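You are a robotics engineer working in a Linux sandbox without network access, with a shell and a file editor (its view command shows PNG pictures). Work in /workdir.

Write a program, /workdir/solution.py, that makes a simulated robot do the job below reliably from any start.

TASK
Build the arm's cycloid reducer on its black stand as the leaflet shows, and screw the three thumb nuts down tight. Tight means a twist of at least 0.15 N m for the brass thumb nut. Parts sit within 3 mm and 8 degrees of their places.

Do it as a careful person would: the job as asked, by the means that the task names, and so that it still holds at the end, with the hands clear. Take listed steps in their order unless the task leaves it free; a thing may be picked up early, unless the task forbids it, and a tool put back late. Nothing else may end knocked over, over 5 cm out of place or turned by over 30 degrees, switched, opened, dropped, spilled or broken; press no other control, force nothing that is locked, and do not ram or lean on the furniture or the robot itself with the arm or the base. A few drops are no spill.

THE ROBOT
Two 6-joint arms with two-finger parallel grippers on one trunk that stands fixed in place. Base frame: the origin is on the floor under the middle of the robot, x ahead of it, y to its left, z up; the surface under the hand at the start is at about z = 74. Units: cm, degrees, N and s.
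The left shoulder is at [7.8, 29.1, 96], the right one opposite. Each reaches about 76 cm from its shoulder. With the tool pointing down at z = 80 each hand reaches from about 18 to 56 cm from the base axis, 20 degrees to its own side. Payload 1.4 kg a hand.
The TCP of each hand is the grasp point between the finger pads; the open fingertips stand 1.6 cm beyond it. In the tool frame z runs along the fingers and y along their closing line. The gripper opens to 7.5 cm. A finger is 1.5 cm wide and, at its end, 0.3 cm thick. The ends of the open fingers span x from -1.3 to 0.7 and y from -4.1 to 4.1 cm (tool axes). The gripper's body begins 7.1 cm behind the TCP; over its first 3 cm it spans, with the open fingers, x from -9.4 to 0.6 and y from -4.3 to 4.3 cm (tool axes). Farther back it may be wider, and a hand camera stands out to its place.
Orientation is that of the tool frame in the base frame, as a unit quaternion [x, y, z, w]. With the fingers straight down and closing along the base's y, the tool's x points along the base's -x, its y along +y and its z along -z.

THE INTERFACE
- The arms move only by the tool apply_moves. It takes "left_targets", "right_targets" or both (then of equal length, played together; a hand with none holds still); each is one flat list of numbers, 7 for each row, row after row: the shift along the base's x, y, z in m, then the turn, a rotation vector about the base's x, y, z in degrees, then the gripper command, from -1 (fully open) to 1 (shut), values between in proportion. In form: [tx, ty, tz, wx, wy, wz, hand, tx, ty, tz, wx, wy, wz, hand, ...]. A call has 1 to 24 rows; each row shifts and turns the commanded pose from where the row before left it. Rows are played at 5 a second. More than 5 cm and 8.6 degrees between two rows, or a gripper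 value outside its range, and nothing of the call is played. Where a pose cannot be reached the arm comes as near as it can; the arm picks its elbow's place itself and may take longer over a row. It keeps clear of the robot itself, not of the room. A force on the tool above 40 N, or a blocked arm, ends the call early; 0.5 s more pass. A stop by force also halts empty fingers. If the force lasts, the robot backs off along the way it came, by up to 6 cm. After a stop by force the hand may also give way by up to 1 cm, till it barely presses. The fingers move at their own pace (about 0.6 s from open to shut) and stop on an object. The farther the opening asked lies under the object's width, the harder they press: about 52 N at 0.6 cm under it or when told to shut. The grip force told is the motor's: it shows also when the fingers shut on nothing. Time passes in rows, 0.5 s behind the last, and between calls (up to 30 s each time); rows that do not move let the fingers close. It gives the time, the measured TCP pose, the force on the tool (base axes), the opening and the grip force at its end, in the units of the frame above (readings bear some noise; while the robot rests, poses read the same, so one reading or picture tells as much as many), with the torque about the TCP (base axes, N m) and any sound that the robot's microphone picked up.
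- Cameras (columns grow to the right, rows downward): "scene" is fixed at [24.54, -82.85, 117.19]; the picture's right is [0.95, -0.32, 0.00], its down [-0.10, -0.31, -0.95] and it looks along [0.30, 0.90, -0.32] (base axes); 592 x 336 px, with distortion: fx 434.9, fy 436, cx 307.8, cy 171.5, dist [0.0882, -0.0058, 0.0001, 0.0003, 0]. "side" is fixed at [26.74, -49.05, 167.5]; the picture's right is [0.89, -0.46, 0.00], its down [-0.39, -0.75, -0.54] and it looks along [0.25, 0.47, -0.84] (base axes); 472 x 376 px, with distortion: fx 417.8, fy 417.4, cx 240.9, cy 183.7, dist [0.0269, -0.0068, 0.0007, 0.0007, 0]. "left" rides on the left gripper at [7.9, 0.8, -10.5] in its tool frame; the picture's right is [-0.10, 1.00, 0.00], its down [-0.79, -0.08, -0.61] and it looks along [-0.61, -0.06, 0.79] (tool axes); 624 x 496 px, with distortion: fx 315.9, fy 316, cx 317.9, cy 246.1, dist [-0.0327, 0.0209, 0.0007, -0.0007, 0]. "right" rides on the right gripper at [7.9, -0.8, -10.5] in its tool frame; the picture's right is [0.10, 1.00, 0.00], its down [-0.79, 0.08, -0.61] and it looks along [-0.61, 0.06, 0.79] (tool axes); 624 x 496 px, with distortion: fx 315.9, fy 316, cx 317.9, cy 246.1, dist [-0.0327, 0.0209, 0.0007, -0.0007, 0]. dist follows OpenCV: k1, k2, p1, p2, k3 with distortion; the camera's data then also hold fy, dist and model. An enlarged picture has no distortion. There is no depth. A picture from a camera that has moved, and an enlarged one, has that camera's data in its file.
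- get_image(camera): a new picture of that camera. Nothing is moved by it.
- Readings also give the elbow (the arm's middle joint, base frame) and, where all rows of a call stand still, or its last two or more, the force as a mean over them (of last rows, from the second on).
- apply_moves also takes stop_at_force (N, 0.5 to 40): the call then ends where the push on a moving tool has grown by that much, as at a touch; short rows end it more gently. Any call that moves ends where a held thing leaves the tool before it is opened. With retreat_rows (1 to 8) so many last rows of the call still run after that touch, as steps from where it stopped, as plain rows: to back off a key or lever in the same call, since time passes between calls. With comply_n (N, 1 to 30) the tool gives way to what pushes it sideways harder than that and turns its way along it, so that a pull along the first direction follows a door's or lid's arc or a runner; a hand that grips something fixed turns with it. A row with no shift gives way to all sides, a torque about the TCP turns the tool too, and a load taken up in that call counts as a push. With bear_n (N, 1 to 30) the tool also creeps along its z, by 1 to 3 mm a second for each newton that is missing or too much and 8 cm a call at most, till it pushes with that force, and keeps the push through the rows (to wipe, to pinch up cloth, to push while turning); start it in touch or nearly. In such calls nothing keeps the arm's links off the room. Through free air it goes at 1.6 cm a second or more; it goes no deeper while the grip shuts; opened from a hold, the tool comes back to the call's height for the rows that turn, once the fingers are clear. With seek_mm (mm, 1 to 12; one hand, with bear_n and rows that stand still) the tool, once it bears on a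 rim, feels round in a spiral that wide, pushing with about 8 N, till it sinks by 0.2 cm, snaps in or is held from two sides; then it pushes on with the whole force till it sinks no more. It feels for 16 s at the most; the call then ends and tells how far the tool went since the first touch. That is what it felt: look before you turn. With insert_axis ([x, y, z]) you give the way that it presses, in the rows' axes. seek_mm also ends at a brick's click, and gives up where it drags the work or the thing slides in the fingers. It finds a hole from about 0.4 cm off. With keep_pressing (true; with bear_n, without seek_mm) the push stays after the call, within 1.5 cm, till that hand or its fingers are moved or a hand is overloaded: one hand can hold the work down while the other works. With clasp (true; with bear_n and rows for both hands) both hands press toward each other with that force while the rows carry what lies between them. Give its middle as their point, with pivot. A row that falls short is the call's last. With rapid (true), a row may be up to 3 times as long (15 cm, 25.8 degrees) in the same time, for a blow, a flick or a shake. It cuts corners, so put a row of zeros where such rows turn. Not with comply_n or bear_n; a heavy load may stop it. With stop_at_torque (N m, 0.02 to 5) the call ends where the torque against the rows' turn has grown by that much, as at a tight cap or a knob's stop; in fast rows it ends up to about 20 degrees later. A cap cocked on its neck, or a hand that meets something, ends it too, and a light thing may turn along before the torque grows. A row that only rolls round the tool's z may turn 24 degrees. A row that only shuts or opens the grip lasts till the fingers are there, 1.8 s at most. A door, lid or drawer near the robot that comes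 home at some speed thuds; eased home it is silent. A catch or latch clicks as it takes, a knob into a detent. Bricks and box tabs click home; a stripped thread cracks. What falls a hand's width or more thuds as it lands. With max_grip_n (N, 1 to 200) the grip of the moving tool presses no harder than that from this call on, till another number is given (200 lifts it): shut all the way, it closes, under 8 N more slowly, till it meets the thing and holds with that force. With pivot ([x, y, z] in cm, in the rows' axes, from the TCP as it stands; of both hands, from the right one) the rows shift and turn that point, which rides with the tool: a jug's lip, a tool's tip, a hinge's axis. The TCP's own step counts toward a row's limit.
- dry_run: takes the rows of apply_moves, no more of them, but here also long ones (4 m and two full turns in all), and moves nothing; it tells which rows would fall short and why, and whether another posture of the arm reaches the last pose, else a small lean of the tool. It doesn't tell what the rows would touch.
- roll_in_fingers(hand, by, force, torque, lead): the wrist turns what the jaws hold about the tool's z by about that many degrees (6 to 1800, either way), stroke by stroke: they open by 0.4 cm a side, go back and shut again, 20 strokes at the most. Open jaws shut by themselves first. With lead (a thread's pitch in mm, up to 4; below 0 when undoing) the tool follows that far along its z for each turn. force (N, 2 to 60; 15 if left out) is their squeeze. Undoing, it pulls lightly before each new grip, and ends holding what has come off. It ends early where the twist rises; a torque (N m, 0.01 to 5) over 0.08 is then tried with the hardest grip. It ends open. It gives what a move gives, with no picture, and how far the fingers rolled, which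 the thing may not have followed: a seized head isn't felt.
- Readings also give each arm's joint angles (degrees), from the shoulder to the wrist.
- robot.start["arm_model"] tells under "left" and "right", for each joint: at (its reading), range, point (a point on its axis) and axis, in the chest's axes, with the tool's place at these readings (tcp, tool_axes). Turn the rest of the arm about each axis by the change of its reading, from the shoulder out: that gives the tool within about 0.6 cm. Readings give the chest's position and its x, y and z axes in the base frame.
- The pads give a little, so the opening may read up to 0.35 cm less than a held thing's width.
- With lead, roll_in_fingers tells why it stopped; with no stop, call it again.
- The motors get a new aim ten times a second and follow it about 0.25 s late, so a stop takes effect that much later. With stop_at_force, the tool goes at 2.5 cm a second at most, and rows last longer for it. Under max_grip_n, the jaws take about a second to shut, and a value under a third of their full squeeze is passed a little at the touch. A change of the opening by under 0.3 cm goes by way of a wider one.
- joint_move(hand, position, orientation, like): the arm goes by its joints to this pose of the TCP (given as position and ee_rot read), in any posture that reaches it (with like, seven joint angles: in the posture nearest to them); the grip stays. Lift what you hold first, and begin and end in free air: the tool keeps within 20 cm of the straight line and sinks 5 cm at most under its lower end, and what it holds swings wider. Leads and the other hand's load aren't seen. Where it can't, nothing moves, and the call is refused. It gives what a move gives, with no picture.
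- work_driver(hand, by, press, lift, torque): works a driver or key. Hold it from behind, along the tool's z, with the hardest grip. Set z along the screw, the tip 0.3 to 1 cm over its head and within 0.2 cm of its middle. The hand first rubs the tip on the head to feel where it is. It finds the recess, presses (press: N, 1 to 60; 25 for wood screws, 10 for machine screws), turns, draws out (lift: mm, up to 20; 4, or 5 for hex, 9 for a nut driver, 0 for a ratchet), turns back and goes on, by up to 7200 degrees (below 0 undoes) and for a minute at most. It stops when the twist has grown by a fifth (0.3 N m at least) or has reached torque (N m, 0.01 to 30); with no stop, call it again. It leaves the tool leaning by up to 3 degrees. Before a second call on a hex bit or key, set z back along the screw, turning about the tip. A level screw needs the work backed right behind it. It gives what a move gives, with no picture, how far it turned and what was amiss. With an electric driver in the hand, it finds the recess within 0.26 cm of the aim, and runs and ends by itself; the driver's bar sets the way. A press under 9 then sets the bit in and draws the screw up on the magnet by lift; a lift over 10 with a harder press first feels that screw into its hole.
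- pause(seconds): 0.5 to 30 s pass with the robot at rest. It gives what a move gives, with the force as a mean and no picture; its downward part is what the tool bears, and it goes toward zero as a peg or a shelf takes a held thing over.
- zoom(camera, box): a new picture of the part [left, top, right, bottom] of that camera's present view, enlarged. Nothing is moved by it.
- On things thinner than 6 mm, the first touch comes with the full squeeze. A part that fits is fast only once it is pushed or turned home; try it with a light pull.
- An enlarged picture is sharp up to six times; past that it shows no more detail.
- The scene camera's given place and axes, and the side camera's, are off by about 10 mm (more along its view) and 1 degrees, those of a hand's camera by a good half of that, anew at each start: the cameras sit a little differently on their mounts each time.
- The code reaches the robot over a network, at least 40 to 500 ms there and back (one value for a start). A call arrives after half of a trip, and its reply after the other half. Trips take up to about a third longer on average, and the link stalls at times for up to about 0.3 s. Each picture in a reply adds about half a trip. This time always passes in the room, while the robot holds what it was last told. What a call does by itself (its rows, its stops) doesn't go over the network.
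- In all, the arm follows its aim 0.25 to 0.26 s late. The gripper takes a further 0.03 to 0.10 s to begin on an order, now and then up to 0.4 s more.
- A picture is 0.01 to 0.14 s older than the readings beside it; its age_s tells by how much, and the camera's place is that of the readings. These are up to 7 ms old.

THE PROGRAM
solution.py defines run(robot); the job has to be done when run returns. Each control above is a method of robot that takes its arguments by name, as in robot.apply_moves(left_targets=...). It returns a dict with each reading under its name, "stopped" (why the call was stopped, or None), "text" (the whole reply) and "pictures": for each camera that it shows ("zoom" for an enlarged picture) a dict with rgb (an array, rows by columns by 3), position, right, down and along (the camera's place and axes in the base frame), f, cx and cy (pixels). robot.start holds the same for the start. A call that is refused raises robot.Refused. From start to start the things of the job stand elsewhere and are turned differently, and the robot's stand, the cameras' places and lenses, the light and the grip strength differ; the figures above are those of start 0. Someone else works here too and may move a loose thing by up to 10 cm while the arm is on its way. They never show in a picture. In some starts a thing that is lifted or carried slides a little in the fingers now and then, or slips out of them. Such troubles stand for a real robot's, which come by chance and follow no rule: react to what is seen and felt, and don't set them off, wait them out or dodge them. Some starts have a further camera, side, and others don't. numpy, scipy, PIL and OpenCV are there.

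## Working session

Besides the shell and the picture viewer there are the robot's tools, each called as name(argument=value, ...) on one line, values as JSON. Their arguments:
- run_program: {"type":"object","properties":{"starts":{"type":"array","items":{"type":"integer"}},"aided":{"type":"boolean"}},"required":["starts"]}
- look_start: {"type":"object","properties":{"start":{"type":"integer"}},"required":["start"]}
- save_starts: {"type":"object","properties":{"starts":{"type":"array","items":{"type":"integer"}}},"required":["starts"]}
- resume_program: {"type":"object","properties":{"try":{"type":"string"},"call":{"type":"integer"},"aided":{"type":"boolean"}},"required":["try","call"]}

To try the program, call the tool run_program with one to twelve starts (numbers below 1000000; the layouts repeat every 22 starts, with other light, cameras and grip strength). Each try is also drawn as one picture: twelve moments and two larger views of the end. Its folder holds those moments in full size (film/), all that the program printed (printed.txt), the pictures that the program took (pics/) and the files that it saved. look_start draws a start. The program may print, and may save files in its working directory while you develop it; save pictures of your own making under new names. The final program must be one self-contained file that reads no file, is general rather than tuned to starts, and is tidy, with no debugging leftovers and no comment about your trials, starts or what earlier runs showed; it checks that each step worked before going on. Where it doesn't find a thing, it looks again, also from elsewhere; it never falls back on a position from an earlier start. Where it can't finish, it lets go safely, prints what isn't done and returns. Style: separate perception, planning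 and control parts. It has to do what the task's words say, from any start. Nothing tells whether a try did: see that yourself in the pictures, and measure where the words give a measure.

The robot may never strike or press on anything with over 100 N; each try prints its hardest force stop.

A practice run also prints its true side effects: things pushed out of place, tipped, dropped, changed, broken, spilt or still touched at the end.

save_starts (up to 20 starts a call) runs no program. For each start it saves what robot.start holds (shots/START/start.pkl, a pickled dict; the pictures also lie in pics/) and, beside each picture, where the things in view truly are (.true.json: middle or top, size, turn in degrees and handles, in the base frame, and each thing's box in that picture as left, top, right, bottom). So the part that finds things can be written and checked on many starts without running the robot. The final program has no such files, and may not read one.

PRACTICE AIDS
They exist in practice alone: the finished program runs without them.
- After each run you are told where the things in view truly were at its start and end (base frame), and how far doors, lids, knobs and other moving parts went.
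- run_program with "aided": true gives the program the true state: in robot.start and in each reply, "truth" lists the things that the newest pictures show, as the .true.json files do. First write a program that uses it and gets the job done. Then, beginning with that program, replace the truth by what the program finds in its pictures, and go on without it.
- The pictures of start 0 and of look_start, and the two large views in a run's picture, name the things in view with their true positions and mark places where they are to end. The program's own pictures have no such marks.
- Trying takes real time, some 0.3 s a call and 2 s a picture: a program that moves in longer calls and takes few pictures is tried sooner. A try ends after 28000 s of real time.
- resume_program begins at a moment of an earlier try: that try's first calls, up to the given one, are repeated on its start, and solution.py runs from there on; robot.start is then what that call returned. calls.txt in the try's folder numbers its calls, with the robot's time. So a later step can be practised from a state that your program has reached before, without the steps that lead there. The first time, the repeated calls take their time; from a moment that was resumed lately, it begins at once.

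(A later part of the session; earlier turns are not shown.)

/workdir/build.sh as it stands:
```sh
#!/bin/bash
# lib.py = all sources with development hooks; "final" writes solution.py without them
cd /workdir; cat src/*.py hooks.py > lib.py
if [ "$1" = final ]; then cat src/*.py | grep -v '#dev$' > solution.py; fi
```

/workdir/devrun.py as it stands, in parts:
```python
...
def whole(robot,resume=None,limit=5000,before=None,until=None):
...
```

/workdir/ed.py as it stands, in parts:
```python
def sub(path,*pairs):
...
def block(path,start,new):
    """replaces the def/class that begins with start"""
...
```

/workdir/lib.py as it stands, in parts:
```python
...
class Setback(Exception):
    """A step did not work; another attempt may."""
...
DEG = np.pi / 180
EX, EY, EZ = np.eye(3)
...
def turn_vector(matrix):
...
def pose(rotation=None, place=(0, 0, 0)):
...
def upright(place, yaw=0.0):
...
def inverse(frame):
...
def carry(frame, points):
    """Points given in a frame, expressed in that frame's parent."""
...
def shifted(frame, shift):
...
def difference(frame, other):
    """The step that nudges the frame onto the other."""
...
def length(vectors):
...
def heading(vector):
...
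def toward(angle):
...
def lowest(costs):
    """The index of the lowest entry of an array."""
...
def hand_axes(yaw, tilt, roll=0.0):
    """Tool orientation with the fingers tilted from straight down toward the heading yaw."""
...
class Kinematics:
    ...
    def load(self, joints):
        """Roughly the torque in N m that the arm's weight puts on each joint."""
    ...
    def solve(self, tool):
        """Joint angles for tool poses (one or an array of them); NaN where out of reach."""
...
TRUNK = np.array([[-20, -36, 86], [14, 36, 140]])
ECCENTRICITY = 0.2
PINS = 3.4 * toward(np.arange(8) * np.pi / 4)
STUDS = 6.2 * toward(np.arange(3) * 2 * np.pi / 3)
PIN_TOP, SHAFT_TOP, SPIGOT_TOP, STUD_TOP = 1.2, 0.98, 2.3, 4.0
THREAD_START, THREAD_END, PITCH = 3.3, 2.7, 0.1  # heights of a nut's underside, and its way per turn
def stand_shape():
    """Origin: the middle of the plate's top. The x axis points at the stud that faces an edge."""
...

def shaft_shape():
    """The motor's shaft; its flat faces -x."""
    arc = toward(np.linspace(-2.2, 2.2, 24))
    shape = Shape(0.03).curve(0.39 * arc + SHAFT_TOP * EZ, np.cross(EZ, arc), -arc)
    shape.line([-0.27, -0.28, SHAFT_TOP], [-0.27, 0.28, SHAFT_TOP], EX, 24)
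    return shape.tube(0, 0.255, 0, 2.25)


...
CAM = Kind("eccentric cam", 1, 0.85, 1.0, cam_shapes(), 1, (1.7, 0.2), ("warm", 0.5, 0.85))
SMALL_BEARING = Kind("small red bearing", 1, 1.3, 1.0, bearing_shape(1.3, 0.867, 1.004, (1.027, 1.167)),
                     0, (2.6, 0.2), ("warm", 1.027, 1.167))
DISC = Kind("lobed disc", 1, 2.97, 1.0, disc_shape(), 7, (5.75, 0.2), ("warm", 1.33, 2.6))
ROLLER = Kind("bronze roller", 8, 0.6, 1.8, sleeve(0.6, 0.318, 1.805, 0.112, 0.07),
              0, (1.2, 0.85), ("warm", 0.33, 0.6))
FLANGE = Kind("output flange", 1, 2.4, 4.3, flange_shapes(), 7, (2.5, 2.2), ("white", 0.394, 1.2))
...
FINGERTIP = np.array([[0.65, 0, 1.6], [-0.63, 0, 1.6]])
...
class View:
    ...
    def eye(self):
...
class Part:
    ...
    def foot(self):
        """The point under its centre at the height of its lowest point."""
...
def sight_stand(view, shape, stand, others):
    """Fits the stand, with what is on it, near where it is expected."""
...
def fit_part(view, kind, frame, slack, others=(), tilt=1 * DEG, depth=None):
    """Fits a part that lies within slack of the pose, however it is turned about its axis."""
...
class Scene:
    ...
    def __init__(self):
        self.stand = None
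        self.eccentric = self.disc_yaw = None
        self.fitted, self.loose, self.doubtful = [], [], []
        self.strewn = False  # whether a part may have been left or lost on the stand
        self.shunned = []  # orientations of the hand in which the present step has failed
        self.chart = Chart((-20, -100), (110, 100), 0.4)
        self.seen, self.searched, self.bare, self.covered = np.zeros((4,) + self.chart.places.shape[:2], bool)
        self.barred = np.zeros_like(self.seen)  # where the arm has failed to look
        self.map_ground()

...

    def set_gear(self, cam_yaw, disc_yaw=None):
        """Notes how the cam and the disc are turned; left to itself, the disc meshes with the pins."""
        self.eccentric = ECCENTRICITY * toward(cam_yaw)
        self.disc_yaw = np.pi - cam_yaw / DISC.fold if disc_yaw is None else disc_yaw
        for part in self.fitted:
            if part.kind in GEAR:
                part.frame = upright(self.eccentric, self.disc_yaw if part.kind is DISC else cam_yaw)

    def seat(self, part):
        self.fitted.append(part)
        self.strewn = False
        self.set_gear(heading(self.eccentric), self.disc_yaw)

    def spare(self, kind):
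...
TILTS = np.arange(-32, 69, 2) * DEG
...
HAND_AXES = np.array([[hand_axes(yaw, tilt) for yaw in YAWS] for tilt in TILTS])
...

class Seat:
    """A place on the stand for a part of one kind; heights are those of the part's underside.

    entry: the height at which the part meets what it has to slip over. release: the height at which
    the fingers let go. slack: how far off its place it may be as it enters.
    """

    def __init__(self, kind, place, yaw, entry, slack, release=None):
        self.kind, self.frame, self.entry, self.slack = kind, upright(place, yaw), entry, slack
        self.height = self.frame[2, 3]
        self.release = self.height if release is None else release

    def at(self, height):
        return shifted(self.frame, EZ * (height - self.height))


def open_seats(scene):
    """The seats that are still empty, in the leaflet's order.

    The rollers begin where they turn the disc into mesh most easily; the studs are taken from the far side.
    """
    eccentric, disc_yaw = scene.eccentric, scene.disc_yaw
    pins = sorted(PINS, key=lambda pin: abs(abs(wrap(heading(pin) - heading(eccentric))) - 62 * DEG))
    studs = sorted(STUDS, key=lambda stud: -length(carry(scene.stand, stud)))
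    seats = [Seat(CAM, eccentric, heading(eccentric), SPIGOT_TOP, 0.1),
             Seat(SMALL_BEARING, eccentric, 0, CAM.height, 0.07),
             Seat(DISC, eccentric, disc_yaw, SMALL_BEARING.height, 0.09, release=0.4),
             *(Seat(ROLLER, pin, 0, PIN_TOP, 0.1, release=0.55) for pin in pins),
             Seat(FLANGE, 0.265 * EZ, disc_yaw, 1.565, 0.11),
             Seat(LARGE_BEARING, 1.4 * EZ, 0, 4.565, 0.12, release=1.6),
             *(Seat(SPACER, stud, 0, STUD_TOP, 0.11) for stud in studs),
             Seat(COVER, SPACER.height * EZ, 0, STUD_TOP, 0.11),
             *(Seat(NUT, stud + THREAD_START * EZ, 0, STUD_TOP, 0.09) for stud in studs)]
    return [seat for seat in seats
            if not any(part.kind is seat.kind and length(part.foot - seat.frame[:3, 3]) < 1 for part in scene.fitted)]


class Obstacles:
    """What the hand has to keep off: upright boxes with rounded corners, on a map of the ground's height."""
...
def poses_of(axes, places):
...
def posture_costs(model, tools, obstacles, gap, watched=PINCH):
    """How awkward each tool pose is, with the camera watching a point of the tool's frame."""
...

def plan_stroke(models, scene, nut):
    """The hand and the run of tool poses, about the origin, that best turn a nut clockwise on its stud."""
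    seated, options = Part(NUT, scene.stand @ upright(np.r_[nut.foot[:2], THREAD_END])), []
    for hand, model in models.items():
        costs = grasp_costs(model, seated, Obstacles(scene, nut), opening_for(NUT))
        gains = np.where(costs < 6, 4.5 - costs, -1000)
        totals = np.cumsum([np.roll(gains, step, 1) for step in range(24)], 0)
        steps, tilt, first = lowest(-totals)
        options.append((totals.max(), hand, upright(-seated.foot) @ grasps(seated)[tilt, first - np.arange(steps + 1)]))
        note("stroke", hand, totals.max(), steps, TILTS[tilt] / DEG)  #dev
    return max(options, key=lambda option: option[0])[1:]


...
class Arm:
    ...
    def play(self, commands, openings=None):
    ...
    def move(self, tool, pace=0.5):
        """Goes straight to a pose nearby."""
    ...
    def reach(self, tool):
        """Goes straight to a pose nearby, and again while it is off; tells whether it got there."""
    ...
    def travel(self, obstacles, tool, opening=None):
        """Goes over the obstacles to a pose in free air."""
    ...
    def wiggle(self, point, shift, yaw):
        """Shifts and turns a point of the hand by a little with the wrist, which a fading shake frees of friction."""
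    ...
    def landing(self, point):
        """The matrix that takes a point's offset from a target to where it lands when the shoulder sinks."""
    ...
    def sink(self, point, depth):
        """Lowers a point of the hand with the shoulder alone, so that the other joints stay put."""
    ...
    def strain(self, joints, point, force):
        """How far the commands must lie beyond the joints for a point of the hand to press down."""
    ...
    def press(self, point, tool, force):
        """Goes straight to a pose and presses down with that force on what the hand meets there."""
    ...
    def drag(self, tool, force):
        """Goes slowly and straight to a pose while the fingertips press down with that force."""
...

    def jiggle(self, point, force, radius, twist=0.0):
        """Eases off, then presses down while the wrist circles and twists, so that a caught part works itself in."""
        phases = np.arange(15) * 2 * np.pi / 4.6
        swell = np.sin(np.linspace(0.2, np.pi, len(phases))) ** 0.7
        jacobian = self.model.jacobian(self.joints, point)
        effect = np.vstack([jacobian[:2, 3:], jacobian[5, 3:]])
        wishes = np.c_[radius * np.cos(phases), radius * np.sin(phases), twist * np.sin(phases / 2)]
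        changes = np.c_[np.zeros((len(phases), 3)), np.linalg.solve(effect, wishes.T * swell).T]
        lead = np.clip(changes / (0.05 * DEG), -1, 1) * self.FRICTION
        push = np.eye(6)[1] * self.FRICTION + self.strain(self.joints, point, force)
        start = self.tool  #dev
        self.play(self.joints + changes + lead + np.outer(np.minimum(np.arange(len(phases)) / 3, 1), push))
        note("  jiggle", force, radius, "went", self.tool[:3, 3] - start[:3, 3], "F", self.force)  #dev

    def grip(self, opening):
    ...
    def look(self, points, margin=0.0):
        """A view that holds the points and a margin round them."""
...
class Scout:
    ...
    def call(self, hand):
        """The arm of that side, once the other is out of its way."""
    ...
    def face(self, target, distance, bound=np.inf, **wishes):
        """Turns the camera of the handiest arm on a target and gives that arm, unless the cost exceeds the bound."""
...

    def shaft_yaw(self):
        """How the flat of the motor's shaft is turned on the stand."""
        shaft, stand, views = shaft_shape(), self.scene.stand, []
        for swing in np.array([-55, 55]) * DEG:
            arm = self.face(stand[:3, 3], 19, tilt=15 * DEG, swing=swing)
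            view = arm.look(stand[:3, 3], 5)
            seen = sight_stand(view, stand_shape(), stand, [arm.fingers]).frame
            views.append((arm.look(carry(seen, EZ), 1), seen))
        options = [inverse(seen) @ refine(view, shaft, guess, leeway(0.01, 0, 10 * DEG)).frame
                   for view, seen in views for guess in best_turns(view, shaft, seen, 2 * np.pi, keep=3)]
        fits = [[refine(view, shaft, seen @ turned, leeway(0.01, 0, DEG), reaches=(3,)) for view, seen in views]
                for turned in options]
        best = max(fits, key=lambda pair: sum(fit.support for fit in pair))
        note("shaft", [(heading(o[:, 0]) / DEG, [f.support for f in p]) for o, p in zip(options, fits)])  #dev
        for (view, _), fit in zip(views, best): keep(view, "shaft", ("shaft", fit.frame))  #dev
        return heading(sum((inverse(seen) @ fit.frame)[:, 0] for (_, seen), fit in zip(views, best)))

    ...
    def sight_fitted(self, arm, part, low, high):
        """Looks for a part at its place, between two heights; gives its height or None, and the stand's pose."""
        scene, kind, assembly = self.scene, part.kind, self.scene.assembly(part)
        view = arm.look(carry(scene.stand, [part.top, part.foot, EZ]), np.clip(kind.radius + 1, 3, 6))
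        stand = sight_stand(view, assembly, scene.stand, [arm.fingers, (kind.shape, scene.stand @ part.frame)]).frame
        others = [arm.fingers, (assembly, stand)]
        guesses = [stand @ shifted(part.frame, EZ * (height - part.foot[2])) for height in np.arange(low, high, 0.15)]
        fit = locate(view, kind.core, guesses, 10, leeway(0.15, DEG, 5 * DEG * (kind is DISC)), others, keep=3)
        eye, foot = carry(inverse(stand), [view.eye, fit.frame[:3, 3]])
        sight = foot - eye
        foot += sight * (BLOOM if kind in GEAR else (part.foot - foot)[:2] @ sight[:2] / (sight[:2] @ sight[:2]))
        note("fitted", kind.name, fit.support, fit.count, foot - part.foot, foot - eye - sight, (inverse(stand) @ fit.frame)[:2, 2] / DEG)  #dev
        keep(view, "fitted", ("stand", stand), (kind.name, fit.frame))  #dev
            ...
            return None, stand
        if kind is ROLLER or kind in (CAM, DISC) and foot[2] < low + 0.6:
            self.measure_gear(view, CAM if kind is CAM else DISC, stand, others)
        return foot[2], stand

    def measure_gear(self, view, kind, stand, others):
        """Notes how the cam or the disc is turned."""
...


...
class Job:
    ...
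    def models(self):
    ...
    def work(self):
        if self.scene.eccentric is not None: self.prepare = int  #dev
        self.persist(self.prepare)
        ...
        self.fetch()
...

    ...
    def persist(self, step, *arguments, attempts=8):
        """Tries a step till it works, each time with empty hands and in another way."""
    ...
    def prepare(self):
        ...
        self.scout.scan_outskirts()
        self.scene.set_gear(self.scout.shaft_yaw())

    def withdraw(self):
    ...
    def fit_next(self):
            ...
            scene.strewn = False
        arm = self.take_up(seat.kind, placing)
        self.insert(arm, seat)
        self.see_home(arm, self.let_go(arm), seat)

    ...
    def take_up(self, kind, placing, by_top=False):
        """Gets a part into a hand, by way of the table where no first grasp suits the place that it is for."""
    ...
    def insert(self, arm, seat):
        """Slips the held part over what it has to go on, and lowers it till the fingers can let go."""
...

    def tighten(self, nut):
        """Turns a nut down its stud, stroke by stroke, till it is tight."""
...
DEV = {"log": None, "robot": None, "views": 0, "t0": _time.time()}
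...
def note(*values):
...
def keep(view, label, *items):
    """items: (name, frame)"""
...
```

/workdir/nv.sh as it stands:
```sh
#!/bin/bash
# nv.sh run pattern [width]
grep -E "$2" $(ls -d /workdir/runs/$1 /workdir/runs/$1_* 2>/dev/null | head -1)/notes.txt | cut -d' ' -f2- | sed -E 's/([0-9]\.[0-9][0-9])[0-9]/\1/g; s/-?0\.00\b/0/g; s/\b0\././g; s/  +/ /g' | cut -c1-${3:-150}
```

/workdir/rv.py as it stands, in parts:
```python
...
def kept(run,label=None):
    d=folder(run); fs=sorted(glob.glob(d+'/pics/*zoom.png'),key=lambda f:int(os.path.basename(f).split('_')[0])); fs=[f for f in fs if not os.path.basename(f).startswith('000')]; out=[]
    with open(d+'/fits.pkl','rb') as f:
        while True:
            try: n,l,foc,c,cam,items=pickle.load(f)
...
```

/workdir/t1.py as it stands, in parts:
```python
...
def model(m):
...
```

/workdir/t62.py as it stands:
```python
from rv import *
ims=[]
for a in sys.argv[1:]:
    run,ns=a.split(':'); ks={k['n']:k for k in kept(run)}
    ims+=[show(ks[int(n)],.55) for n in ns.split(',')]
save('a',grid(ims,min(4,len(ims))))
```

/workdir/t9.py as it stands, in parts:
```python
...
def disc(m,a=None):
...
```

```bash
cd /workdir; cat > e9.py <<'EOF'
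from ed import *
sub('25','''ECCENTRICITY = 0.2
''','''ECCENTRICITY, CAM_YAW = 0.2, -np.pi / 2  # the flat of the stand's shaft gives the cam its turn
ECCENTRIC = ECCENTRICITY * toward(CAM_YAW)
''')
block('25','def shaft_shape','')
sub('36','''        self.eccentric = self.disc_yaw = None
''','''        self.disc_yaw = np.pi - CAM_YAW / DISC.fold  # in mesh with the pins
''','''        self.set_gear(heading(self.eccentric), self.disc_yaw)
''','''        self.turn_disc(self.disc_yaw)
''')
block('36','def set_gear','''
    def turn_disc(self, yaw):
        """Notes how the disc is turned on the stand."""
        self.disc_yaw = yaw
        for part in self.fitted:
            if part.kind is DISC:
                part.frame = upright(ECCENTRIC, yaw)
''')
sub('40','''    eccentric, disc_yaw = scene.eccentric, scene.disc_yaw
''','','heading(pin) - heading(eccentric)','heading(pin) - CAM_YAW',
'Seat(CAM, eccentric, heading(eccentric),','Seat(CAM, ECCENTRIC, CAM_YAW,','Seat(SMALL_BEARING, eccentric,','Seat(SMALL_BEARING, ECCENTRIC,',
'Seat(DISC, eccentric, disc_yaw,','Seat(DISC, ECCENTRIC, scene.disc_yaw,','0.265 * EZ, disc_yaw','0.265 * EZ, scene.disc_yaw',
'''def plan_stroke(''','''def plan_touch(models, scene, point):
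    """The hand, and its pose about the origin, that best sets both fingertips on a point of the stand."""
    tools = poses_of(HAND_AXES, -HAND_AXES @ FINGERTIP[0])
    hovering = upright(carry(scene.stand, point + 0.5 * EZ)) @ tools
    slant = np.where(TILTS > 0, ((TILTS - 12 * DEG) / (10 * DEG)) ** 2, np.inf)[:, None]
    costs = {hand: posture_costs(model, hovering, Obstacles(scene), CAM.width) + slant for hand, model in models.items()}
    hand = min(costs, key=lambda hand: costs[hand].min())
    return hand, tools[lowest(costs[hand])]


def plan_stroke(''')
block('55','def shaft_yaw','')
sub('55','''        if kind is ROLLER or kind in (CAM, DISC) and foot[2] < low + 0.6:
            self.measure_gear(view, CAM if kind is CAM else DISC, stand, others)
''','''        if kind is ROLLER or kind is DISC and foot[2] < low + 0.6:
            self.measure_disc(view, stand, others)
''')
block('55','def measure_gear','''
    def measure_disc(self, view, stand, others):
        """Notes how the disc is turned."""
        fit = fit_part(view, DISC, stand @ upright(ECCENTRIC, self.scene.disc_yaw), 0.3, others, 0, 0)
        if fit.support > 0.4:
            self.scene.turn_disc(heading((inverse(stand) @ fit.frame)[:, 0]))

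    def sight_cam(self, arm):
        """Gives how far the fitted cam is turned from the middle of its play on the shaft, and the stand's pose."""
        assembly, stand = self.scene.assembly(), self.scene.stand
        stand = sight_stand(arm.look(stand[:3, 3], 5), assembly, stand, [arm.fingers]).frame
        view, true = arm.look(carry(stand, ECCENTRIC + CAM.height * EZ), 1.5), stand @ upright(ECCENTRIC, CAM_YAW)
        fit = fit_part(view, CAM, true, 0.15, [arm.fingers, (stand_shape(), stand)], 0, 0)
        yaw = difference(true, fit.frame)[5]
        note("cam", yaw / DEG, fit.support, difference(true, fit.frame)[:3])  #dev
        keep(view, "cam", ("stand", stand), (CAM.name, fit.frame), ("fingers%f" % arm.gap, arm.tool))  #dev
        if fit.support < 0.35 or abs(yaw) > 20 * DEG:
            raise Setback("the cam is not seen well")
        return yaw, stand
''')
block('50','def jiggle','''
    def rub(self, point, force, ways):
        """Eases off, then presses a point of the hand down while the wrist shifts and turns it, row by row."""
        jacobian = self.model.jacobian(self.joints, point)
        effect = np.vstack([jacobian[:2, 3:], jacobian[5, 3:]])
        changes = np.c_[np.zeros((len(ways), 3)), np.linalg.solve(effect, ways.T).T]
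        lead = np.clip(changes / (0.05 * DEG), -1, 1) * self.FRICTION
        push = np.eye(6)[1] * self.FRICTION + self.strain(self.joints, point, force)
        start = self.tool  #dev
        self.play(self.joints + changes + lead + np.outer(np.minimum(np.arange(len(ways)) / 3, 1), push))
        note("  jiggle", force, np.abs(ways[:, 0]).max(), "went", carry(self.tool @ inverse(start), point) - point, turn_vector(self.tool @ inverse(start)) / DEG, "F", self.force)  #dev

    def jiggle(self, point, force, radius, twist=0.0):
        """Presses down while the wrist circles and twists, so that a caught part works itself in."""
        phases = np.arange(15) * 2 * np.pi / 4.6
        swell = np.sin(np.linspace(0.2, np.pi, len(phases))) ** 0.7
        ways = np.c_[radius * np.cos(phases), radius * np.sin(phases), twist * np.sin(phases / 2)]
        self.rub(point, force, ways * swell[:, None])
''')
sub('60','if self.scene.eccentric is not None:','if self.scout.calibrated:','''        self.scene.set_gear(self.scout.shaft_yaw())
''','','''        arm = self.take_up(seat.kind, placing)
        self.insert''','''        if seat.kind is FLANGE:
            self.centre_cam()
        arm = self.take_up(seat.kind, placing)
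        self.insert''',
'''    def tighten(self, nut):''','''    def centre_cam(self):
        """Turns the cam to the middle of its play on the shaft, with a fingertip pressed on either side."""
        middle = 0.75 * ECCENTRIC + CAM.height * EZ
        hand, touch = plan_touch(self.models, self.scene, middle)
        arm = self.scout.call(hand)
        arm.travel(Obstacles(self.scene), shifted(touch, carry(self.scene.stand, middle + 2 * EZ)), CAM.width)
        for tolerance in np.linspace(3, 6, 7) * DEG:
            yaw, stand = self.scout.sight_cam(arm)
            yaw -= DEV.get("aim", 0) * DEG  #dev
            if abs(yaw) < tolerance:
                return
            self.turn_by_tips(arm, touch, carry(stand, middle), -yaw)
        raise Setback("the cam does not turn")

    def turn_by_tips(self, arm, touch, place, yaw):
        def tips():
            return carry(arm.tool, FINGERTIP[0])

        if not arm.reach(shifted(touch, place + 0.5 * EZ)):
            raise Setback("the fingers do not get down to the cam")
        arm.grip(sum(CAM.face) - 0.3)
        for _ in range(3):
            miss = arm.landing(tips()) @ (place - tips())
            note("tips", miss, tips() - place, arm.gap)  #dev
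            if length(miss) > 0.06:
                arm.wiggle(tips(), miss, 0)
        arm.sink(tips(), (tips() - place)[2] + 0.15)
        note("tips down", tips() - place, arm.force)  #dev
        arm.rub(tips(), 3, np.outer(np.linspace(-0.8, 1.2, 11).clip(0, 1), yaw * EZ))
        keep(arm.look(place, 1.5), "turned", ("fingers%f" % arm.gap, arm.tool))  #dev
        arm.move(shifted(arm.tool, 1.6 * EZ))
        arm.grip(CAM.width)

    def tighten(self, nut):''')
EOF
python e9.py && ./build.sh && python chk.py; grep -n "eccentric\b\|set_gear" src/*.py
cat > solution.py <<'EOF'
import sys; sys.path.insert(0,'/workdir')
from devrun import *
def f(job):
    for aim in (0,-7,0,6,0):
        lib.DEV['aim']=aim; lib.note('AIM',aim); job.persist(job.centre_cam)
def run(robot): whole(robot,resume=('035_start68',358),limit=600,before=f,until=lambda job:True)
EOF
```

```text
unused def __lt__
unused global SHAFT_TOP
2554 lines; long: 1
src/25_things.py:114:CAM = Kind("eccentric cam", 1, 0.85, 1.0, cam_shapes(), 1, (1.7, 0.2), ("warm", 0.5, 0.85))
```

resume_program(try="035_start68", call=358)

```text
start 68: the program ran to its end; ended at 1204 s after 309 calls; force stops 0; side effects: cyc cam is still touched; cyc cam bearing is still touched; picture: runs/036_start68/film.png
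truly, at the start (base frame, cm): eccentric cam middle [22.0, 38.9, 74.5], turned -89.0 degrees; small red bearing middle [65.4, 27.0, 74.5], turned 134.0 degrees; lobed disc middle [30.8, 25.0, 74.5], turned 28.0 degrees; bronze roller middle [52.9, -14.1, 74.9], turned 98.0 degrees; bronze roller middle [51.8, -18.2, 74.9], turned -74.0 degrees; bronze roller middle [34.7, 4.0, 74.9], turned -93.0 degrees; bronze roller middle [62.3, -22.7, 74.9], turned 115.0 degrees; bronze roller middle [30.6, 15.0, 74.9], turned -136.0 degrees; bronze roller middle [57.8, 0.6, 74.9], turned 105.0 degrees; bronze roller middle [58.9, 21.6, 74.9], turned 142.0 degrees; bronze roller middle [52.6, -10.9, 74.9], turned 124.0 degrees; output flange middle [50.8, 27.3, 76.1], turned -86.0 degrees; large black bearing middle [47.6, 36.4, 74.5], turned 132.0 degrees; reducer cover middle [68.4, 38.9, 75.0], turned 112.0 degrees; white spacer middle [34.1, 18.6, 74.9], turned -9.0 degrees; white spacer middle [37.1, 14.2, 74.9], turned 17.0 degrees
truly, at the end (base frame, cm): eccentric cam middle [48.5, 10.8, 80.7], turned -99.0 degrees; small red bearing middle [48.5, 10.8, 80.7], turned 113.0 degrees; lobed disc middle [48.4, 10.9, 80.7], turned -36.0 degrees; bronze roller middle [48.5, 7.6, 81.1], turned 115.0 degrees; bronze roller middle [50.9, 13.4, 81.1], turned -7.0 degrees; bronze roller middle [50.9, 8.6, 81.1], turned -76.0 degrees; bronze roller middle [48.5, 14.4, 81.1], turned 155.0 degrees; bronze roller middle [46.1, 8.6, 81.1], turned -131.0 degrees; bronze roller middle [51.9, 11.0, 81.1], turned 117.0 degrees; bronze roller middle [45.1, 11.0, 81.1], turned 144.0 degrees; bronze roller middle [46.1, 13.4, 81.1], turned 146.0 degrees; output flange middle [50.8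, 27.3, 76.1], turned -86.0 degrees; large black bearing middle [47.6, 36.4, 74.5], turned 132.0 degrees; reducer cover middle [68.4, 38.9, 75.0], turned 112.0 degrees; white spacer middle [34.1, 18.6, 74.9], turned -9.0 degrees; white spacer middle [37.1, 14.2, 74.9], turned 17.0 degrees
Setback: the cam does not turn
Setback: the cam does not turn
Setback: the cam does not turn
EXC SystemExit('time limit')
```

```bash
cd /workdir; ./nv.sh 036 'cam|tips|jiggle|AIM|glide' 170 | head -40; python t62.py 036:2,3,5,6,8,9,23,24
```

```text
p0 t706 AIM 0
p0 t715 glide right 35 miss (-.39 .30 -.07 -.31 .75 .19) (-.11 .13 .12) F (2.7 -2.8 1.4)
p0 t720 glide left 20 miss (.06 -.37 .70 -.54 -.30 .07) (.04 .01 0) F (.8 -.2 .6)
p2 t720 cam -10.13 .52 (-.06 -.1 .1)
p2 t723 glide left 3 miss (-.03 .07 .07 -.37 .11 -.07) (-.09 .04 .08) F (.9 .1 .9)
p2 t725 glide left 3 miss (0 .01 -.10 -.08 -.16 -.09) (-.05 .09 -.04) F (-1.9 1.9 1.7)
p2 t726 tips (.22 -.26) (-.08 .20 .47) 1.08
p2 t728 tips (-.18 .01) (.42 -.12 .86) 1.08
p2 t730 tips (-.12 .10) (.42 -.24 1.08) 1.08
p2 t734 tips down (.19 -.06 .09) (-3.3 1.4 .9)
p2 t737 jiggle 3 0 went (-.07 .03 -.05) (1.05 .09 9.78) F (-3 1.5 3.4)
p3 t739 glide left 4 miss (-.04 -.72 1.40 -1.25 .12 -.08) (-.01 .01 .02) F (0 .9 -1.9)
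p5 t741 cam -9.88 .49 (-.04 -.07 .07)
p5 t744 glide left 6 miss (.05 -.10 .45 -.47 .07 .31) (-.03 -.08 .10) F (6.3 -2.7 .2)
p5 t745 glide left 3 miss (-.15 .01 .35 -.49 -.17 -.16) (.05 .19 .15) F (0 -.8 -1.5)
p5 t747 glide left 3 miss (.09 .07 -.46 .10 .10 .01) (-.20 -.03 -.14) F (3.3 -.6 .5)
p5 t748 tips (.38 -.11) (-.28 .06 .33) 1.08
p5 t750 tips (-.19 .1) (.36 -.17 .60) 1.08
p5 t752 tips (-.19 .04) (.36 -.12 .62) 1.08
p5 t756 tips down (.04 .01 .03) (-4.3 .9 .6)
p5 t759 jiggle 3 0 went (-.06 .10 -.02) (.96 .15 9.66) F (1.8 -.6 4.1)
p6 t761 glide left 4 miss (.02 -.64 1.22 -1.18 .08 -.11) (-.06 -.01 .01) F (.9 .3 -2.2)
p8 t763 cam -9.67 .49 (-.04 -.08 .08)
p8 t766 glide left 6 miss (0 -.33 .93 -.67 .18 -.05) (.08 -.08 .13) F (5.1 -2.7 -.2)
p8 t767 glide left 3 miss (-.06 -.22 .78 -.52 -.2 -.05) (.16 .05 .16) F (5.6 -2.1 -.4)
p8 t769 tips (.21 -.23) (-.01 .14 .73) 1.08
p8 t771 tips (-.27 .06) (.56 -.19 1.06) 1.08
p8 t773 tips (-.21 .13) (.53 -.28 1.20) 1.08
p8 t776 tips down (.13 -.17 .09) (-.2 -.5 1.2)
p8 t780 jiggle 3 0 went (-.12 .03 -.05) (1.05 .08 9.57) F (-2.5 1 3.2)
p9 t782 glide left 4 miss (.01 -.25 .66 -.71 .02 .08) (-.04 -.01 .08) F (.7 -.1 -1.9)
p11 t783 cam -10.07 .50 (-.05 -.08 .08)
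p11 t786 glide left 6 miss (.04 -.08 .71 -.63 0 .36) (.04 -.09 .24) F (5.2 -2.7 -.5)
p11 t788 glide left 3 miss (-.11 0 .02 -.07 -.08 .07) (.03 .11 .01) F (5.3 -2.2 .8)
p11 t789 tips (.26 -.28) (-.11 .21 .52) 1.08
p11 t791 tips (-.02 .09) (.18 -.16 .59) 1.08
p11 t793 tips (-.23 .07) (.47 -.18 .85) 1.08
p11 t797 tips down (.22 -.15 .02) (-3 .9 1.2)
p11 t800 jiggle 3 0 went (-.13 .09 -.02) (1.06 .35 9.84) F (-.7 .9 3.7)
p12 t802 glide left 4 miss (.09 -.28 .69 -.93 .08 -.13) (-.15 -.02 .06) F (-.6 .4 -1.6)Traceback (most recent call last):
  File "/workdir/t62.py", line 5, in <module>
    ims+=[show(ks[int(n)],.55) for n in ns.split(',')]
          ~~~~^^^^^^^^^^^^^^^^
  File "/workdir/rv.py", line 21, in show
    v=vw(k); im=draw(v,[(shape_of(n),f) for n,f in k['items'] if shape_of(n) and marks])[::-1,::-1]
                                                                 ~~~~~~~~^^^
  File "/workdir/rv.py", line 19, in shape_of
    return {'stand':stand_shape(),'shaft':shaft_shape()}.get(n)
                                          ^^^^^^^^^^^
NameError: name 'shaft_shape' is not defined. Did you mean: 'stand_shape'?
```

View /workdir/v/a.png

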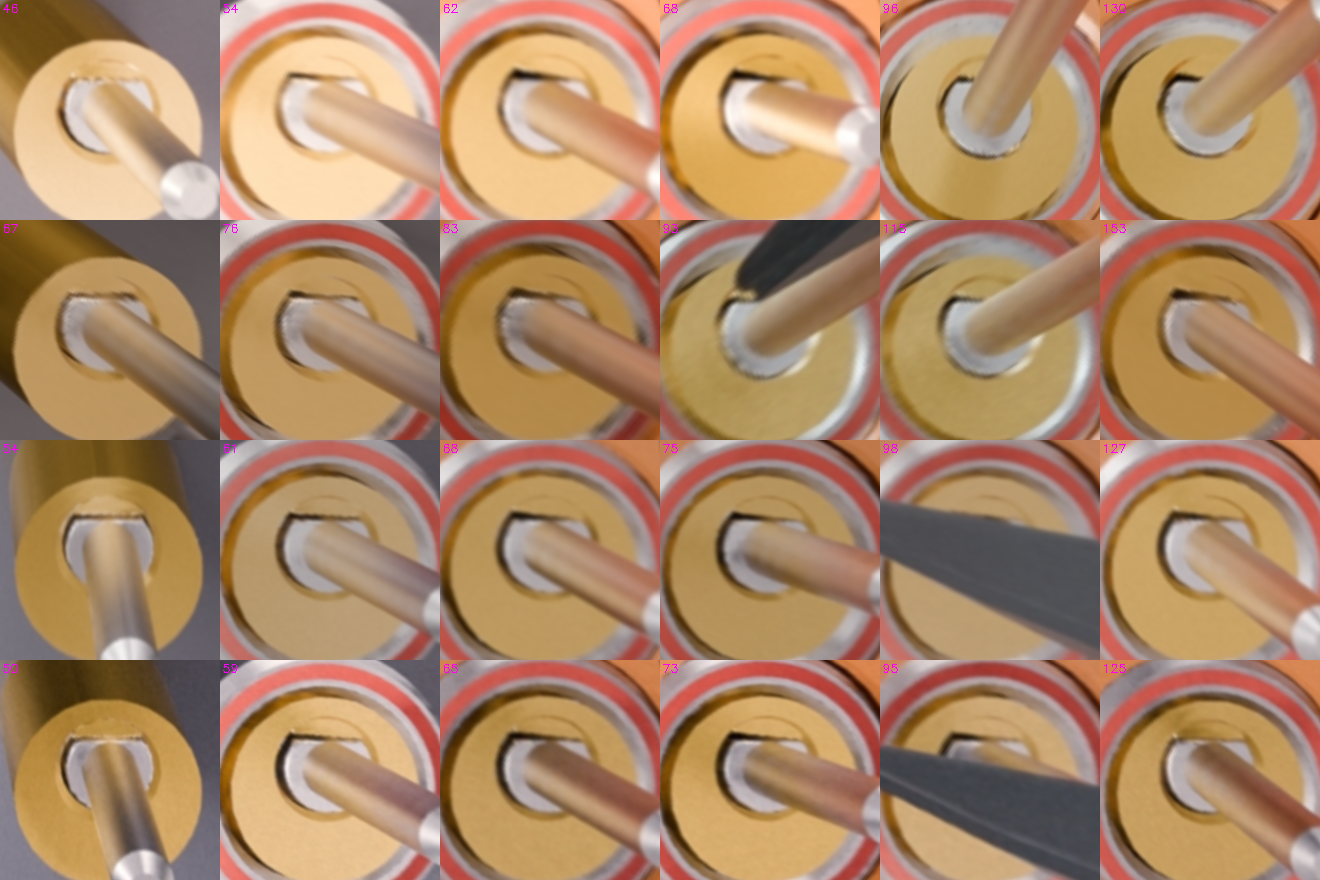

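```bash
cd /workdir; sed -i "s/,'shaft':shaft_shape()//" rv.py; python t62.py 036:2,3,6,9,12,15,24,45; ./nv.sh 036 'wiggle' | head -6; ./nv.sh 036 ' cam ' | cut -d' ' -f4 | tr '\n' ' '
```

```text
p2 t728 wiggle (-.68 -.42 -.09) miss (-.06 .04 .78 -.31 0 -.10) drift (0 0 0 .73 .03 .13)
p2 t730 wiggle (.38 -.18 -.04) miss (.07 -.09 .67 -.25 -.11 .15) drift (0 0 0 .82 .07 .07)
p2 t732 wiggle (.34 .12 .03) miss (-.08 -.09 1.15 -.43 .12 -.07) drift (0 0 0 .92 .03 .10)
p5 t750 wiggle (-.84 .17 .03) miss (.08 .02 .55 0 -.16 -.08) drift (0 0 0 .92 .08 .13)
p5 t752 wiggle (.48 .02 0) miss (-.06 .01 .02 .40 .06 -.08) drift (0 0 0 .81 .06 .16)
p5 t754 wiggle (.42 -.11 -.02) miss (-.05 -.08 .43 -.15 .09 -.01) drift (0 0 0 .87 .03 .16)
-10.13 -9.88 -9.67 -10.07 -9.83 -9.76 -9.62 the -9.62 -9.28 -9.20 -9.39 -9.31 -9.20 -9.07 the -10.43 -10.65 -10.32 -10.40 -10.10 -10.01 -9.79 the -8.66 -8.48 -8.46 
```

View /workdir/v/a.png

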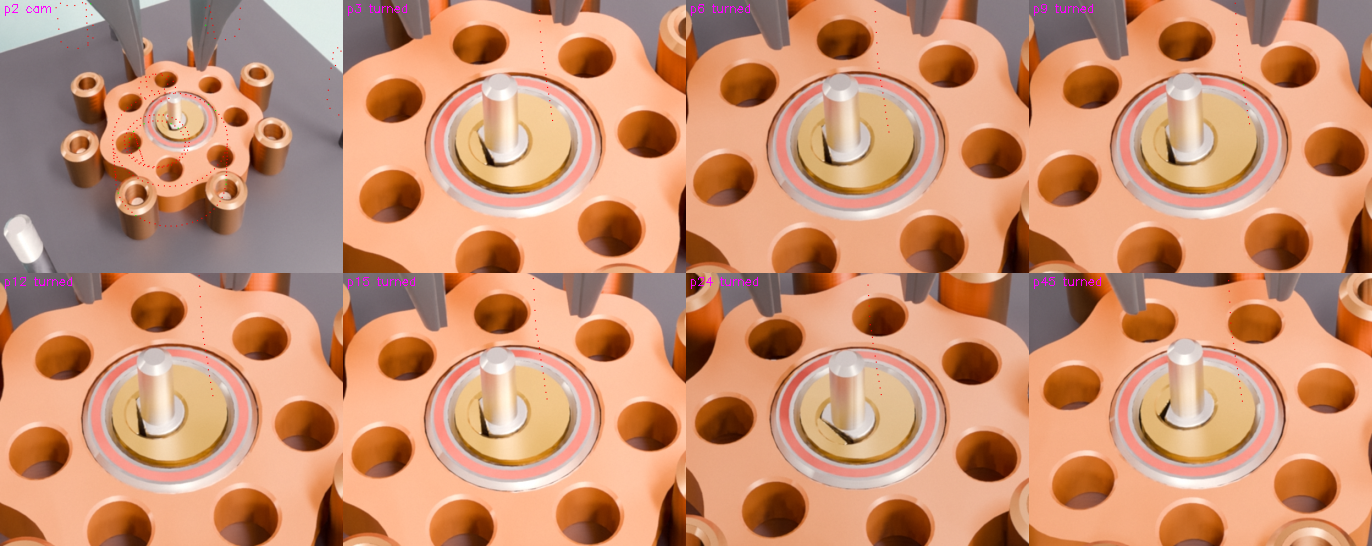

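```bash
cd /workdir; ls runs/036_start68/pics | head -4; python - <<'EOF'
import re
s=open('/workdir/rv.py').read()
s=s.replace("; out=[]\n","; out=[]\n    if 'zoom' in pickle.load(open(d+'/log.pkl','rb'))[2].get('pictures',{}): fs=fs[1:]\n",1)
open('/workdir/rv.py','w').write(s)
EOF
python t62.py 036:2,3,6,9,12,15,24,45
```

```text
405_zoom.json
405_zoom.png
409_zoom.json
409_zoom.png
```

View /workdir/v/a.png

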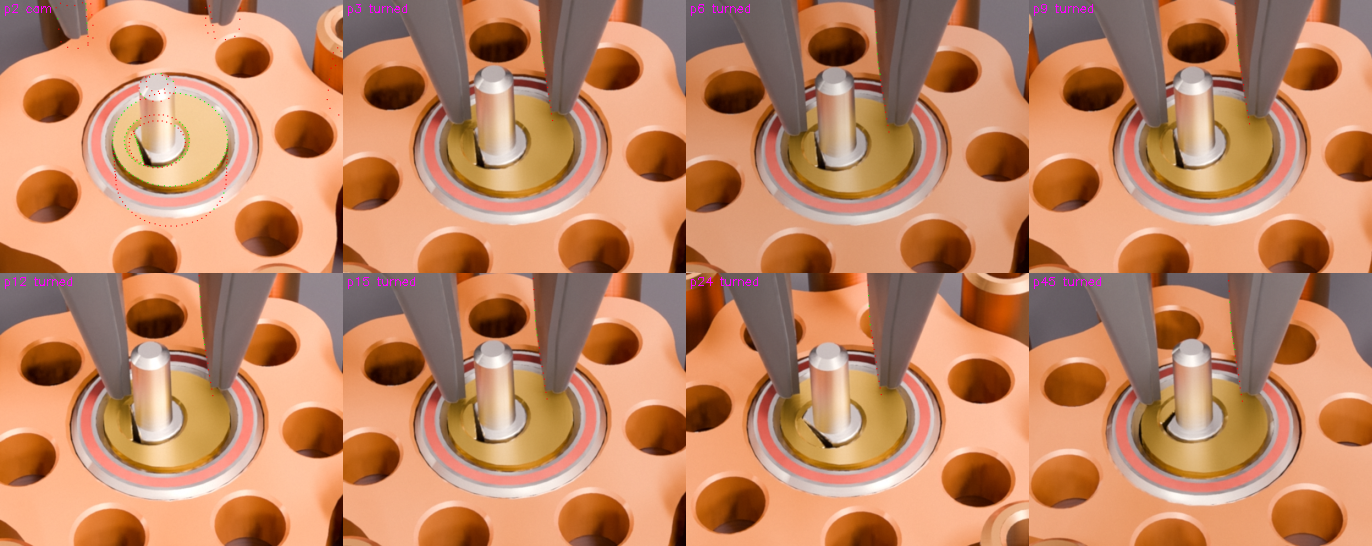

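```bash
cd /workdir; cat > solution.py <<'EOF'
import sys; sys.path.insert(0,'/workdir')
from devrun import *
from lib import *
def f(job):
    sc=job.scene; middle=0.75*ECCENTRIC+EZ
    hand,touch=plan_touch(job.models,sc,middle); arm=job.scout.call(hand)
    arm.travel(Obstacles(sc),shifted(touch,carry(sc.stand,middle+2*EZ)),1.7)
    tips=lambda: carry(arm.tool,FINGERTIP[0])
    yaw,stand=job.scout.sight_cam(arm)
    for gap,off,force,dx,tw in [(1.05,-.1,3,0,25),(1.05,-.1,8,0,10),(1.05,-.2,3,.3,0),(1.05,-.2,8,.3,0),(2.0,-.1,3,.3,0),(2.0,-.1,8,.3,0),(2.0,0,5,0,15),(3.0,-.1,3,.3,0),(3.0,-.1,8,.3,0),(1.05,-.1,1,0,20)]:
        s=-np.sign(yaw); place=carry(stand,middle+s*off*EX)
        note('TRY',gap,force,s*dx,s*tw)
        arm.grip(max(gap,1.7)); arm.reach(shifted(touch,place+.5*EZ)); arm.grip(gap)
        arm.press(place,shifted(touch,place-.1*EZ),force); note('tips',tips()-place)
        arm.rub(tips(),force,np.outer(np.linspace(-.8,1.2,11).clip(0,1),s*np.r_[dx*stand[:2,0],tw*DEG]))
        keep(arm.look(place,1.5),'turned')
        arm.move(shifted(arm.tool,1.8*EZ)); arm.grip(1.7)
        yaw,stand=job.scout.sight_cam(arm)
def run(robot): whole(robot,resume=('035_start68',358),limit=600,before=f,until=lambda job:True)
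EOF
```

```text
(no output)
```

resume_program(try="035_start68", call=358)

```text
start 68: the program ran to its end; ended at 887 s after 121 calls; force stops 0; side effects: none; picture: runs/037_start68/film.png
truly, at the start (base frame, cm): eccentric cam middle [22.0, 38.9, 74.5], turned -89.0 degrees; small red bearing middle [65.4, 27.0, 74.5], turned 134.0 degrees; lobed disc middle [30.8, 25.0, 74.5], turned 28.0 degrees; bronze roller middle [52.9, -14.1, 74.9], turned 98.0 degrees; bronze roller middle [51.8, -18.2, 74.9], turned -74.0 degrees; bronze roller middle [34.7, 4.0, 74.9], turned -93.0 degrees; bronze roller middle [62.3, -22.7, 74.9], turned 115.0 degrees; bronze roller middle [30.6, 15.0, 74.9], turned -136.0 degrees; bronze roller middle [57.8, 0.6, 74.9], turned 105.0 degrees; bronze roller middle [58.9, 21.6, 74.9], turned 142.0 degrees; bronze roller middle [52.6, -10.9, 74.9], turned 124.0 degrees; output flange middle [50.8, 27.3, 76.1], turned -86.0 degrees; large black bearing middle [47.6, 36.4, 74.5], turned 132.0 degrees; reducer cover middle [68.4, 38.9, 75.0], turned 112.0 degrees; white spacer middle [34.1, 18.6, 74.9], turned -9.0 degrees; white spacer middle [37.1, 14.2, 74.9], turned 17.0 degrees
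truly, at the end (base frame, cm): eccentric cam middle [48.5, 10.8, 80.7], turned -100.0 degrees; small red bearing middle [48.4, 10.9, 80.7], turned 112.0 degrees; lobed disc middle [48.3, 10.9, 80.7], turned -36.0 degrees; bronze roller middle [48.5, 7.6, 81.1], turned 115.0 degrees; bronze roller middle [50.9, 13.4, 81.1], turned -7.0 degrees; bronze roller middle [50.9, 8.6, 81.1], turned -76.0 degrees; bronze roller middle [48.5, 14.4, 81.1], turned 155.0 degrees; bronze roller middle [46.1, 8.6, 81.1], turned -131.0 degrees; bronze roller middle [51.9, 11.0, 81.1], turned 117.0 degrees; bronze roller middle [45.1, 11.0, 81.1], turned 144.0 degrees; bronze roller middle [46.1, 13.4, 81.1], turned 146.0 degrees; output flange middle [50.8, 27.3, 76.1], turned -86.0 degrees; large black bearing middle [47.6, 36.4, 74.5], turned 132.0 degrees; reducer cover middle [68.4, 38.9, 75.0], turned 112.0 degrees; white spacer middle [34.1, 18.6, 74.9], turned -9.0 degrees; white spacer middle [37.1, 14.2, 74.9], turned 17.0 degrees
```

```bash
cd /workdir; ./nv.sh 037 'cam|tips|jiggle|TRY' 110
```

```text
p2 t720 cam -10.03 .52 (-.06 -.09 .09)
p2 t720 TRY 1.05 3 0 25.00
p2 t728 tips (-.23 .16 .04)
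p2 t731 jiggle 3 0 went (-.22 .19 .01) (1.71 -.11 24.47) F (-1.6 .1 4.8)
p5 t734 cam -10.96 .48 (-.04 -.09 .07)
p5 t734 TRY 1.05 8 0 10
p5 t746 tips (-.24 .21 -.06)
p5 t749 jiggle 8 0 went (-.12 -.02 .02) (.70 .10 9.53) F (-1.9 1.3 8.6)
p8 t753 cam -9.92 .48 (-.05 -.1 .09)
p8 t753 TRY 1.05 3 .30 0
p8 t763 tips (-.01 .24 -.01)
p8 t766 jiggle 3 .30 went (0 -.03 0) (.17 .04 -.15) F (-.1 -.3 4.1)
p11 t770 cam -9.49 .51 (-.06 -.08 .08)
p11 t770 TRY 1.05 8 .30 0
p11 t782 tips (-.31 -.10 -.03)
p11 t785 jiggle 8 .30 went (.09 .20 -.02) (.38 .32 .13) F (-1.4 -.6 9)
p14 t788 cam -9.66 .50 (-.06 -.09 .08)
p14 t788 TRY 2.00 3 .30 0
p14 t799 tips (-.08 .12 0)
p14 t802 jiggle 3 .30 went (.01 .01 .01) (.28 .08 -.11) F (-3 1.6 3.4)
p17 t805 cam -9.43 .52 (-.06 -.08 .08)
p17 t805 TRY 2.00 8 .30 0
p17 t814 tips (-.3 .15 -.02)
p17 t817 jiggle 8 .30 went (.06 .11 0) (.17 .15 .04) F (-5.4 1.6 8.1)
p20 t821 cam -9.32 .51 (-.06 -.09 .09)
p20 t821 TRY 2.00 5 0 15.00
p20 t829 tips (-.19 .06 0)
p20 t832 jiggle 5 0 went (-.14 .15 0) (1.33 .12 14.57) F (-1.7 .3 6.6)
p23 t836 cam -10.33 .50 (-.05 -.09 .09)
p23 t836 TRY 3.00 3 .30 0
p23 t847 tips (-.10 .04 -.01)
p23 t850 jiggle 3 .30 went (.04 .01 .01) (.24 0 -.02) F (.2 -.1 4.5)
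p26 t853 cam -9.57 .52 (-.06 -.08 .09)
p26 t853 TRY 3.00 8 .30 0
p26 t864 tips (-.15 .15 -.04)
p26 t867 jiggle 8 .30 went (0 -.01 -.01) (.12 .19 -.15) F (-1 .3 10.1)
p29 t870 cam -9.88 .51 (-.06 -.09 .09)
p29 t870 TRY 1.05 1 0 20
p29 t879 tips (.03 -.09 .02)
p29 t882 jiggle 1 0 went (-.08 .14 0) (1.20 -.11 19.76) F (-3.8 2.1 2.4)
p32 t886 cam -9.92 .48 (-.04 -.08 .07)
```

```bash
cd /workdir; grep -n -A8 "def hand_axes" src/10_geom.py; cat > e10.py <<'EOF'
from ed import *
sub('25','PIN_TOP, SHAFT_TOP, SPIGOT_TOP, STUD_TOP = 1.2, 0.98, 2.3, 4.0','PIN_TOP, SPIGOT_TOP, STUD_TOP = 1.2, 2.3, 4.0')
block('40','def plan_touch','''
def plan_prod(models, scene):
    """The hand, and its pose on the stand, that best sets the fingertips in two holes across the fitted disc."""
    tools = []
    for step, tilt in itertools.product(range(2 * DISC.fold), (30 * DEG, 38 * DEG)):
        yaw = scene.disc_yaw + step * np.pi / DISC.fold
        axes, chord = hand_axes(yaw, tilt), ECCENTRIC - 0.446 * (-1) ** step * toward(yaw)
        tools.append(pose(axes, chord + (DISC.height - 0.35) * EZ - axes @ FINGERTIP[0]))
    hovering = scene.stand @ upright(0.8 * EZ) @ tools
    costs = {hand: posture_costs(model, hovering, Obstacles(scene), PROD_GAP) for hand, model in models.items()}
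    hand = min(costs, key=lambda hand: costs[hand].min())
    note("prod", hand, costs[hand].min(), costs[hand].argmin())  #dev
    return hand, tools[costs[hand].argmin()]
''')
sub('40','''

class Seat:''','''PROD_GAP = 3.65  # the opening at which the fingertips fit two holes across the disc


class Seat:''')
block('55','def sight_cam','''
    def sight_gear(self, arm):
        """The stand's pose as a hand over its middle sees it."""
        view = arm.look(self.scene.stand[:3, 3], 5)
        return sight_stand(view, self.scene.assembly(), self.scene.stand, [arm.fingers]).frame

    def cam_turn(self):
        """How far the fitted cam is turned from the middle of its play on the shaft."""
        arm = self.face(self.scene.stand[:3, 3], 19, tilt=10 * DEG)
        stand = self.sight_gear(arm)
        view, true = arm.look(carry(stand, ECCENTRIC + CAM.height * EZ), 1.5), stand @ upright(ECCENTRIC, CAM_YAW)
        fit = fit_part(view, CAM, true, 0.15, [arm.fingers, (stand_shape(), stand)], 0, 0)
        yaw = difference(true, fit.frame)[5]
        note("cam", yaw / DEG, fit.support, difference(true, fit.frame)[:3])  #dev
        keep(view, "cam", ("stand", stand), (CAM.name, fit.frame), ("fingers%f" % arm.gap, arm.tool))  #dev
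        if fit.support < 0.35 or abs(yaw) > 20 * DEG:
            raise Setback("the cam is not seen well")
        return yaw
''')
block('60','def centre_cam','''
    def centre_cam(self):
        """Turns the cam to the middle of its play on the shaft: the disc cranks it, and the rollers stop the disc."""
        for way, tolerance in ((1.5, 3.5), (2, 4.5), (2.5, 5.5), (2.5, 6.5)):
            yaw = self.scout.cam_turn()
            if abs(yaw) < tolerance * DEG:
                return
            self.push_disc(-np.sign(yaw) * way * toward(CAM_YAW + np.pi / 2))
        raise Setback("the cam does not turn")
''')
block('60','def turn_by_tips','''
    def push_disc(self, way):
        """Pushes the fitted disc by two of its holes, as hard as the arm does when it is held back by that way."""
        hand, prod = plan_prod(self.models, self.scene)
        arm = self.scout.call(hand)
        arm.travel(Obstacles(self.scene), self.scene.stand @ shifted(prod, 2.5 * EZ), PROD_GAP)
        stand = self.scout.sight_gear(arm)
        if not arm.reach(stand @ shifted(prod, 0.6 * EZ)):
            raise Setback("the fingers do not get down to the disc")
        arm.press(carry(stand @ prod, FINGERTIP[0]), stand @ prod, 2)
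        keep(arm.look(carry(stand, EZ), 3), "prod")  #dev
        arm.drag(stand @ shifted(prod, way), 2)
        note("pushed", (inverse(stand) @ arm.tool - prod)[:3, 3], arm.force)  #dev
        keep(arm.look(carry(stand, EZ), 3), "pushed")  #dev
        arm.move(shifted(arm.tool, 2.5 * EZ))
''')
EOF
python e10.py && ./build.sh && python chk.py; sed -n 8,16p src/40_plan.py
cat > solution.py <<'EOF'
import sys; sys.path.insert(0,'/workdir')
from devrun import *
from lib import *
def f(job):
    job.scout.cam_turn()
    for way in (1,1.5,2.5,2.5,-1.5,-2.5,1.5):
        note('TRY',way); job.push_disc(way*EX); job.scout.cam_turn()
def run(robot): whole(robot,resume=('035_start68',358),limit=600,before=f,until=lambda job:True)
EOF
```

```text
89:def hand_axes(yaw, tilt, roll=0.0):
90-    """Tool orientation with the fingers tilted from straight down toward the heading yaw."""
91-    return turn(EZ * yaw) @ turn(-EY * tilt) @ np.diag([-1.0, 1.0, -1.0]) @ turn(EZ * roll)
92-
93-
94-class Kinematics:
95-    """One arm. Its joints are: base turn, shoulder, elbow, wrist pitch, wrist yaw and roll."""
96-
97-    AXES = np.array([EZ, EY, EY, EY, EZ, EX])
unused def __lt__
2555 lines; long: 0
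HAND_AXES = np.array([[hand_axes(yaw, tilt) for yaw in YAWS] for tilt in TILTS])
ROLLED_AXES = {side: np.array([hand_axes(0, tilt * DEG, side * roll * DEG)
                               for tilt in range(20, 79, 2) for roll in range(0, 103, 6)]) for side in (1, -1)}
PROD_GAP = 3.65  # the opening at which the fingertips fit two holes across the disc


class Seat:
    """A place on the stand for a part of one kind; heights are those of the part's underside.
```

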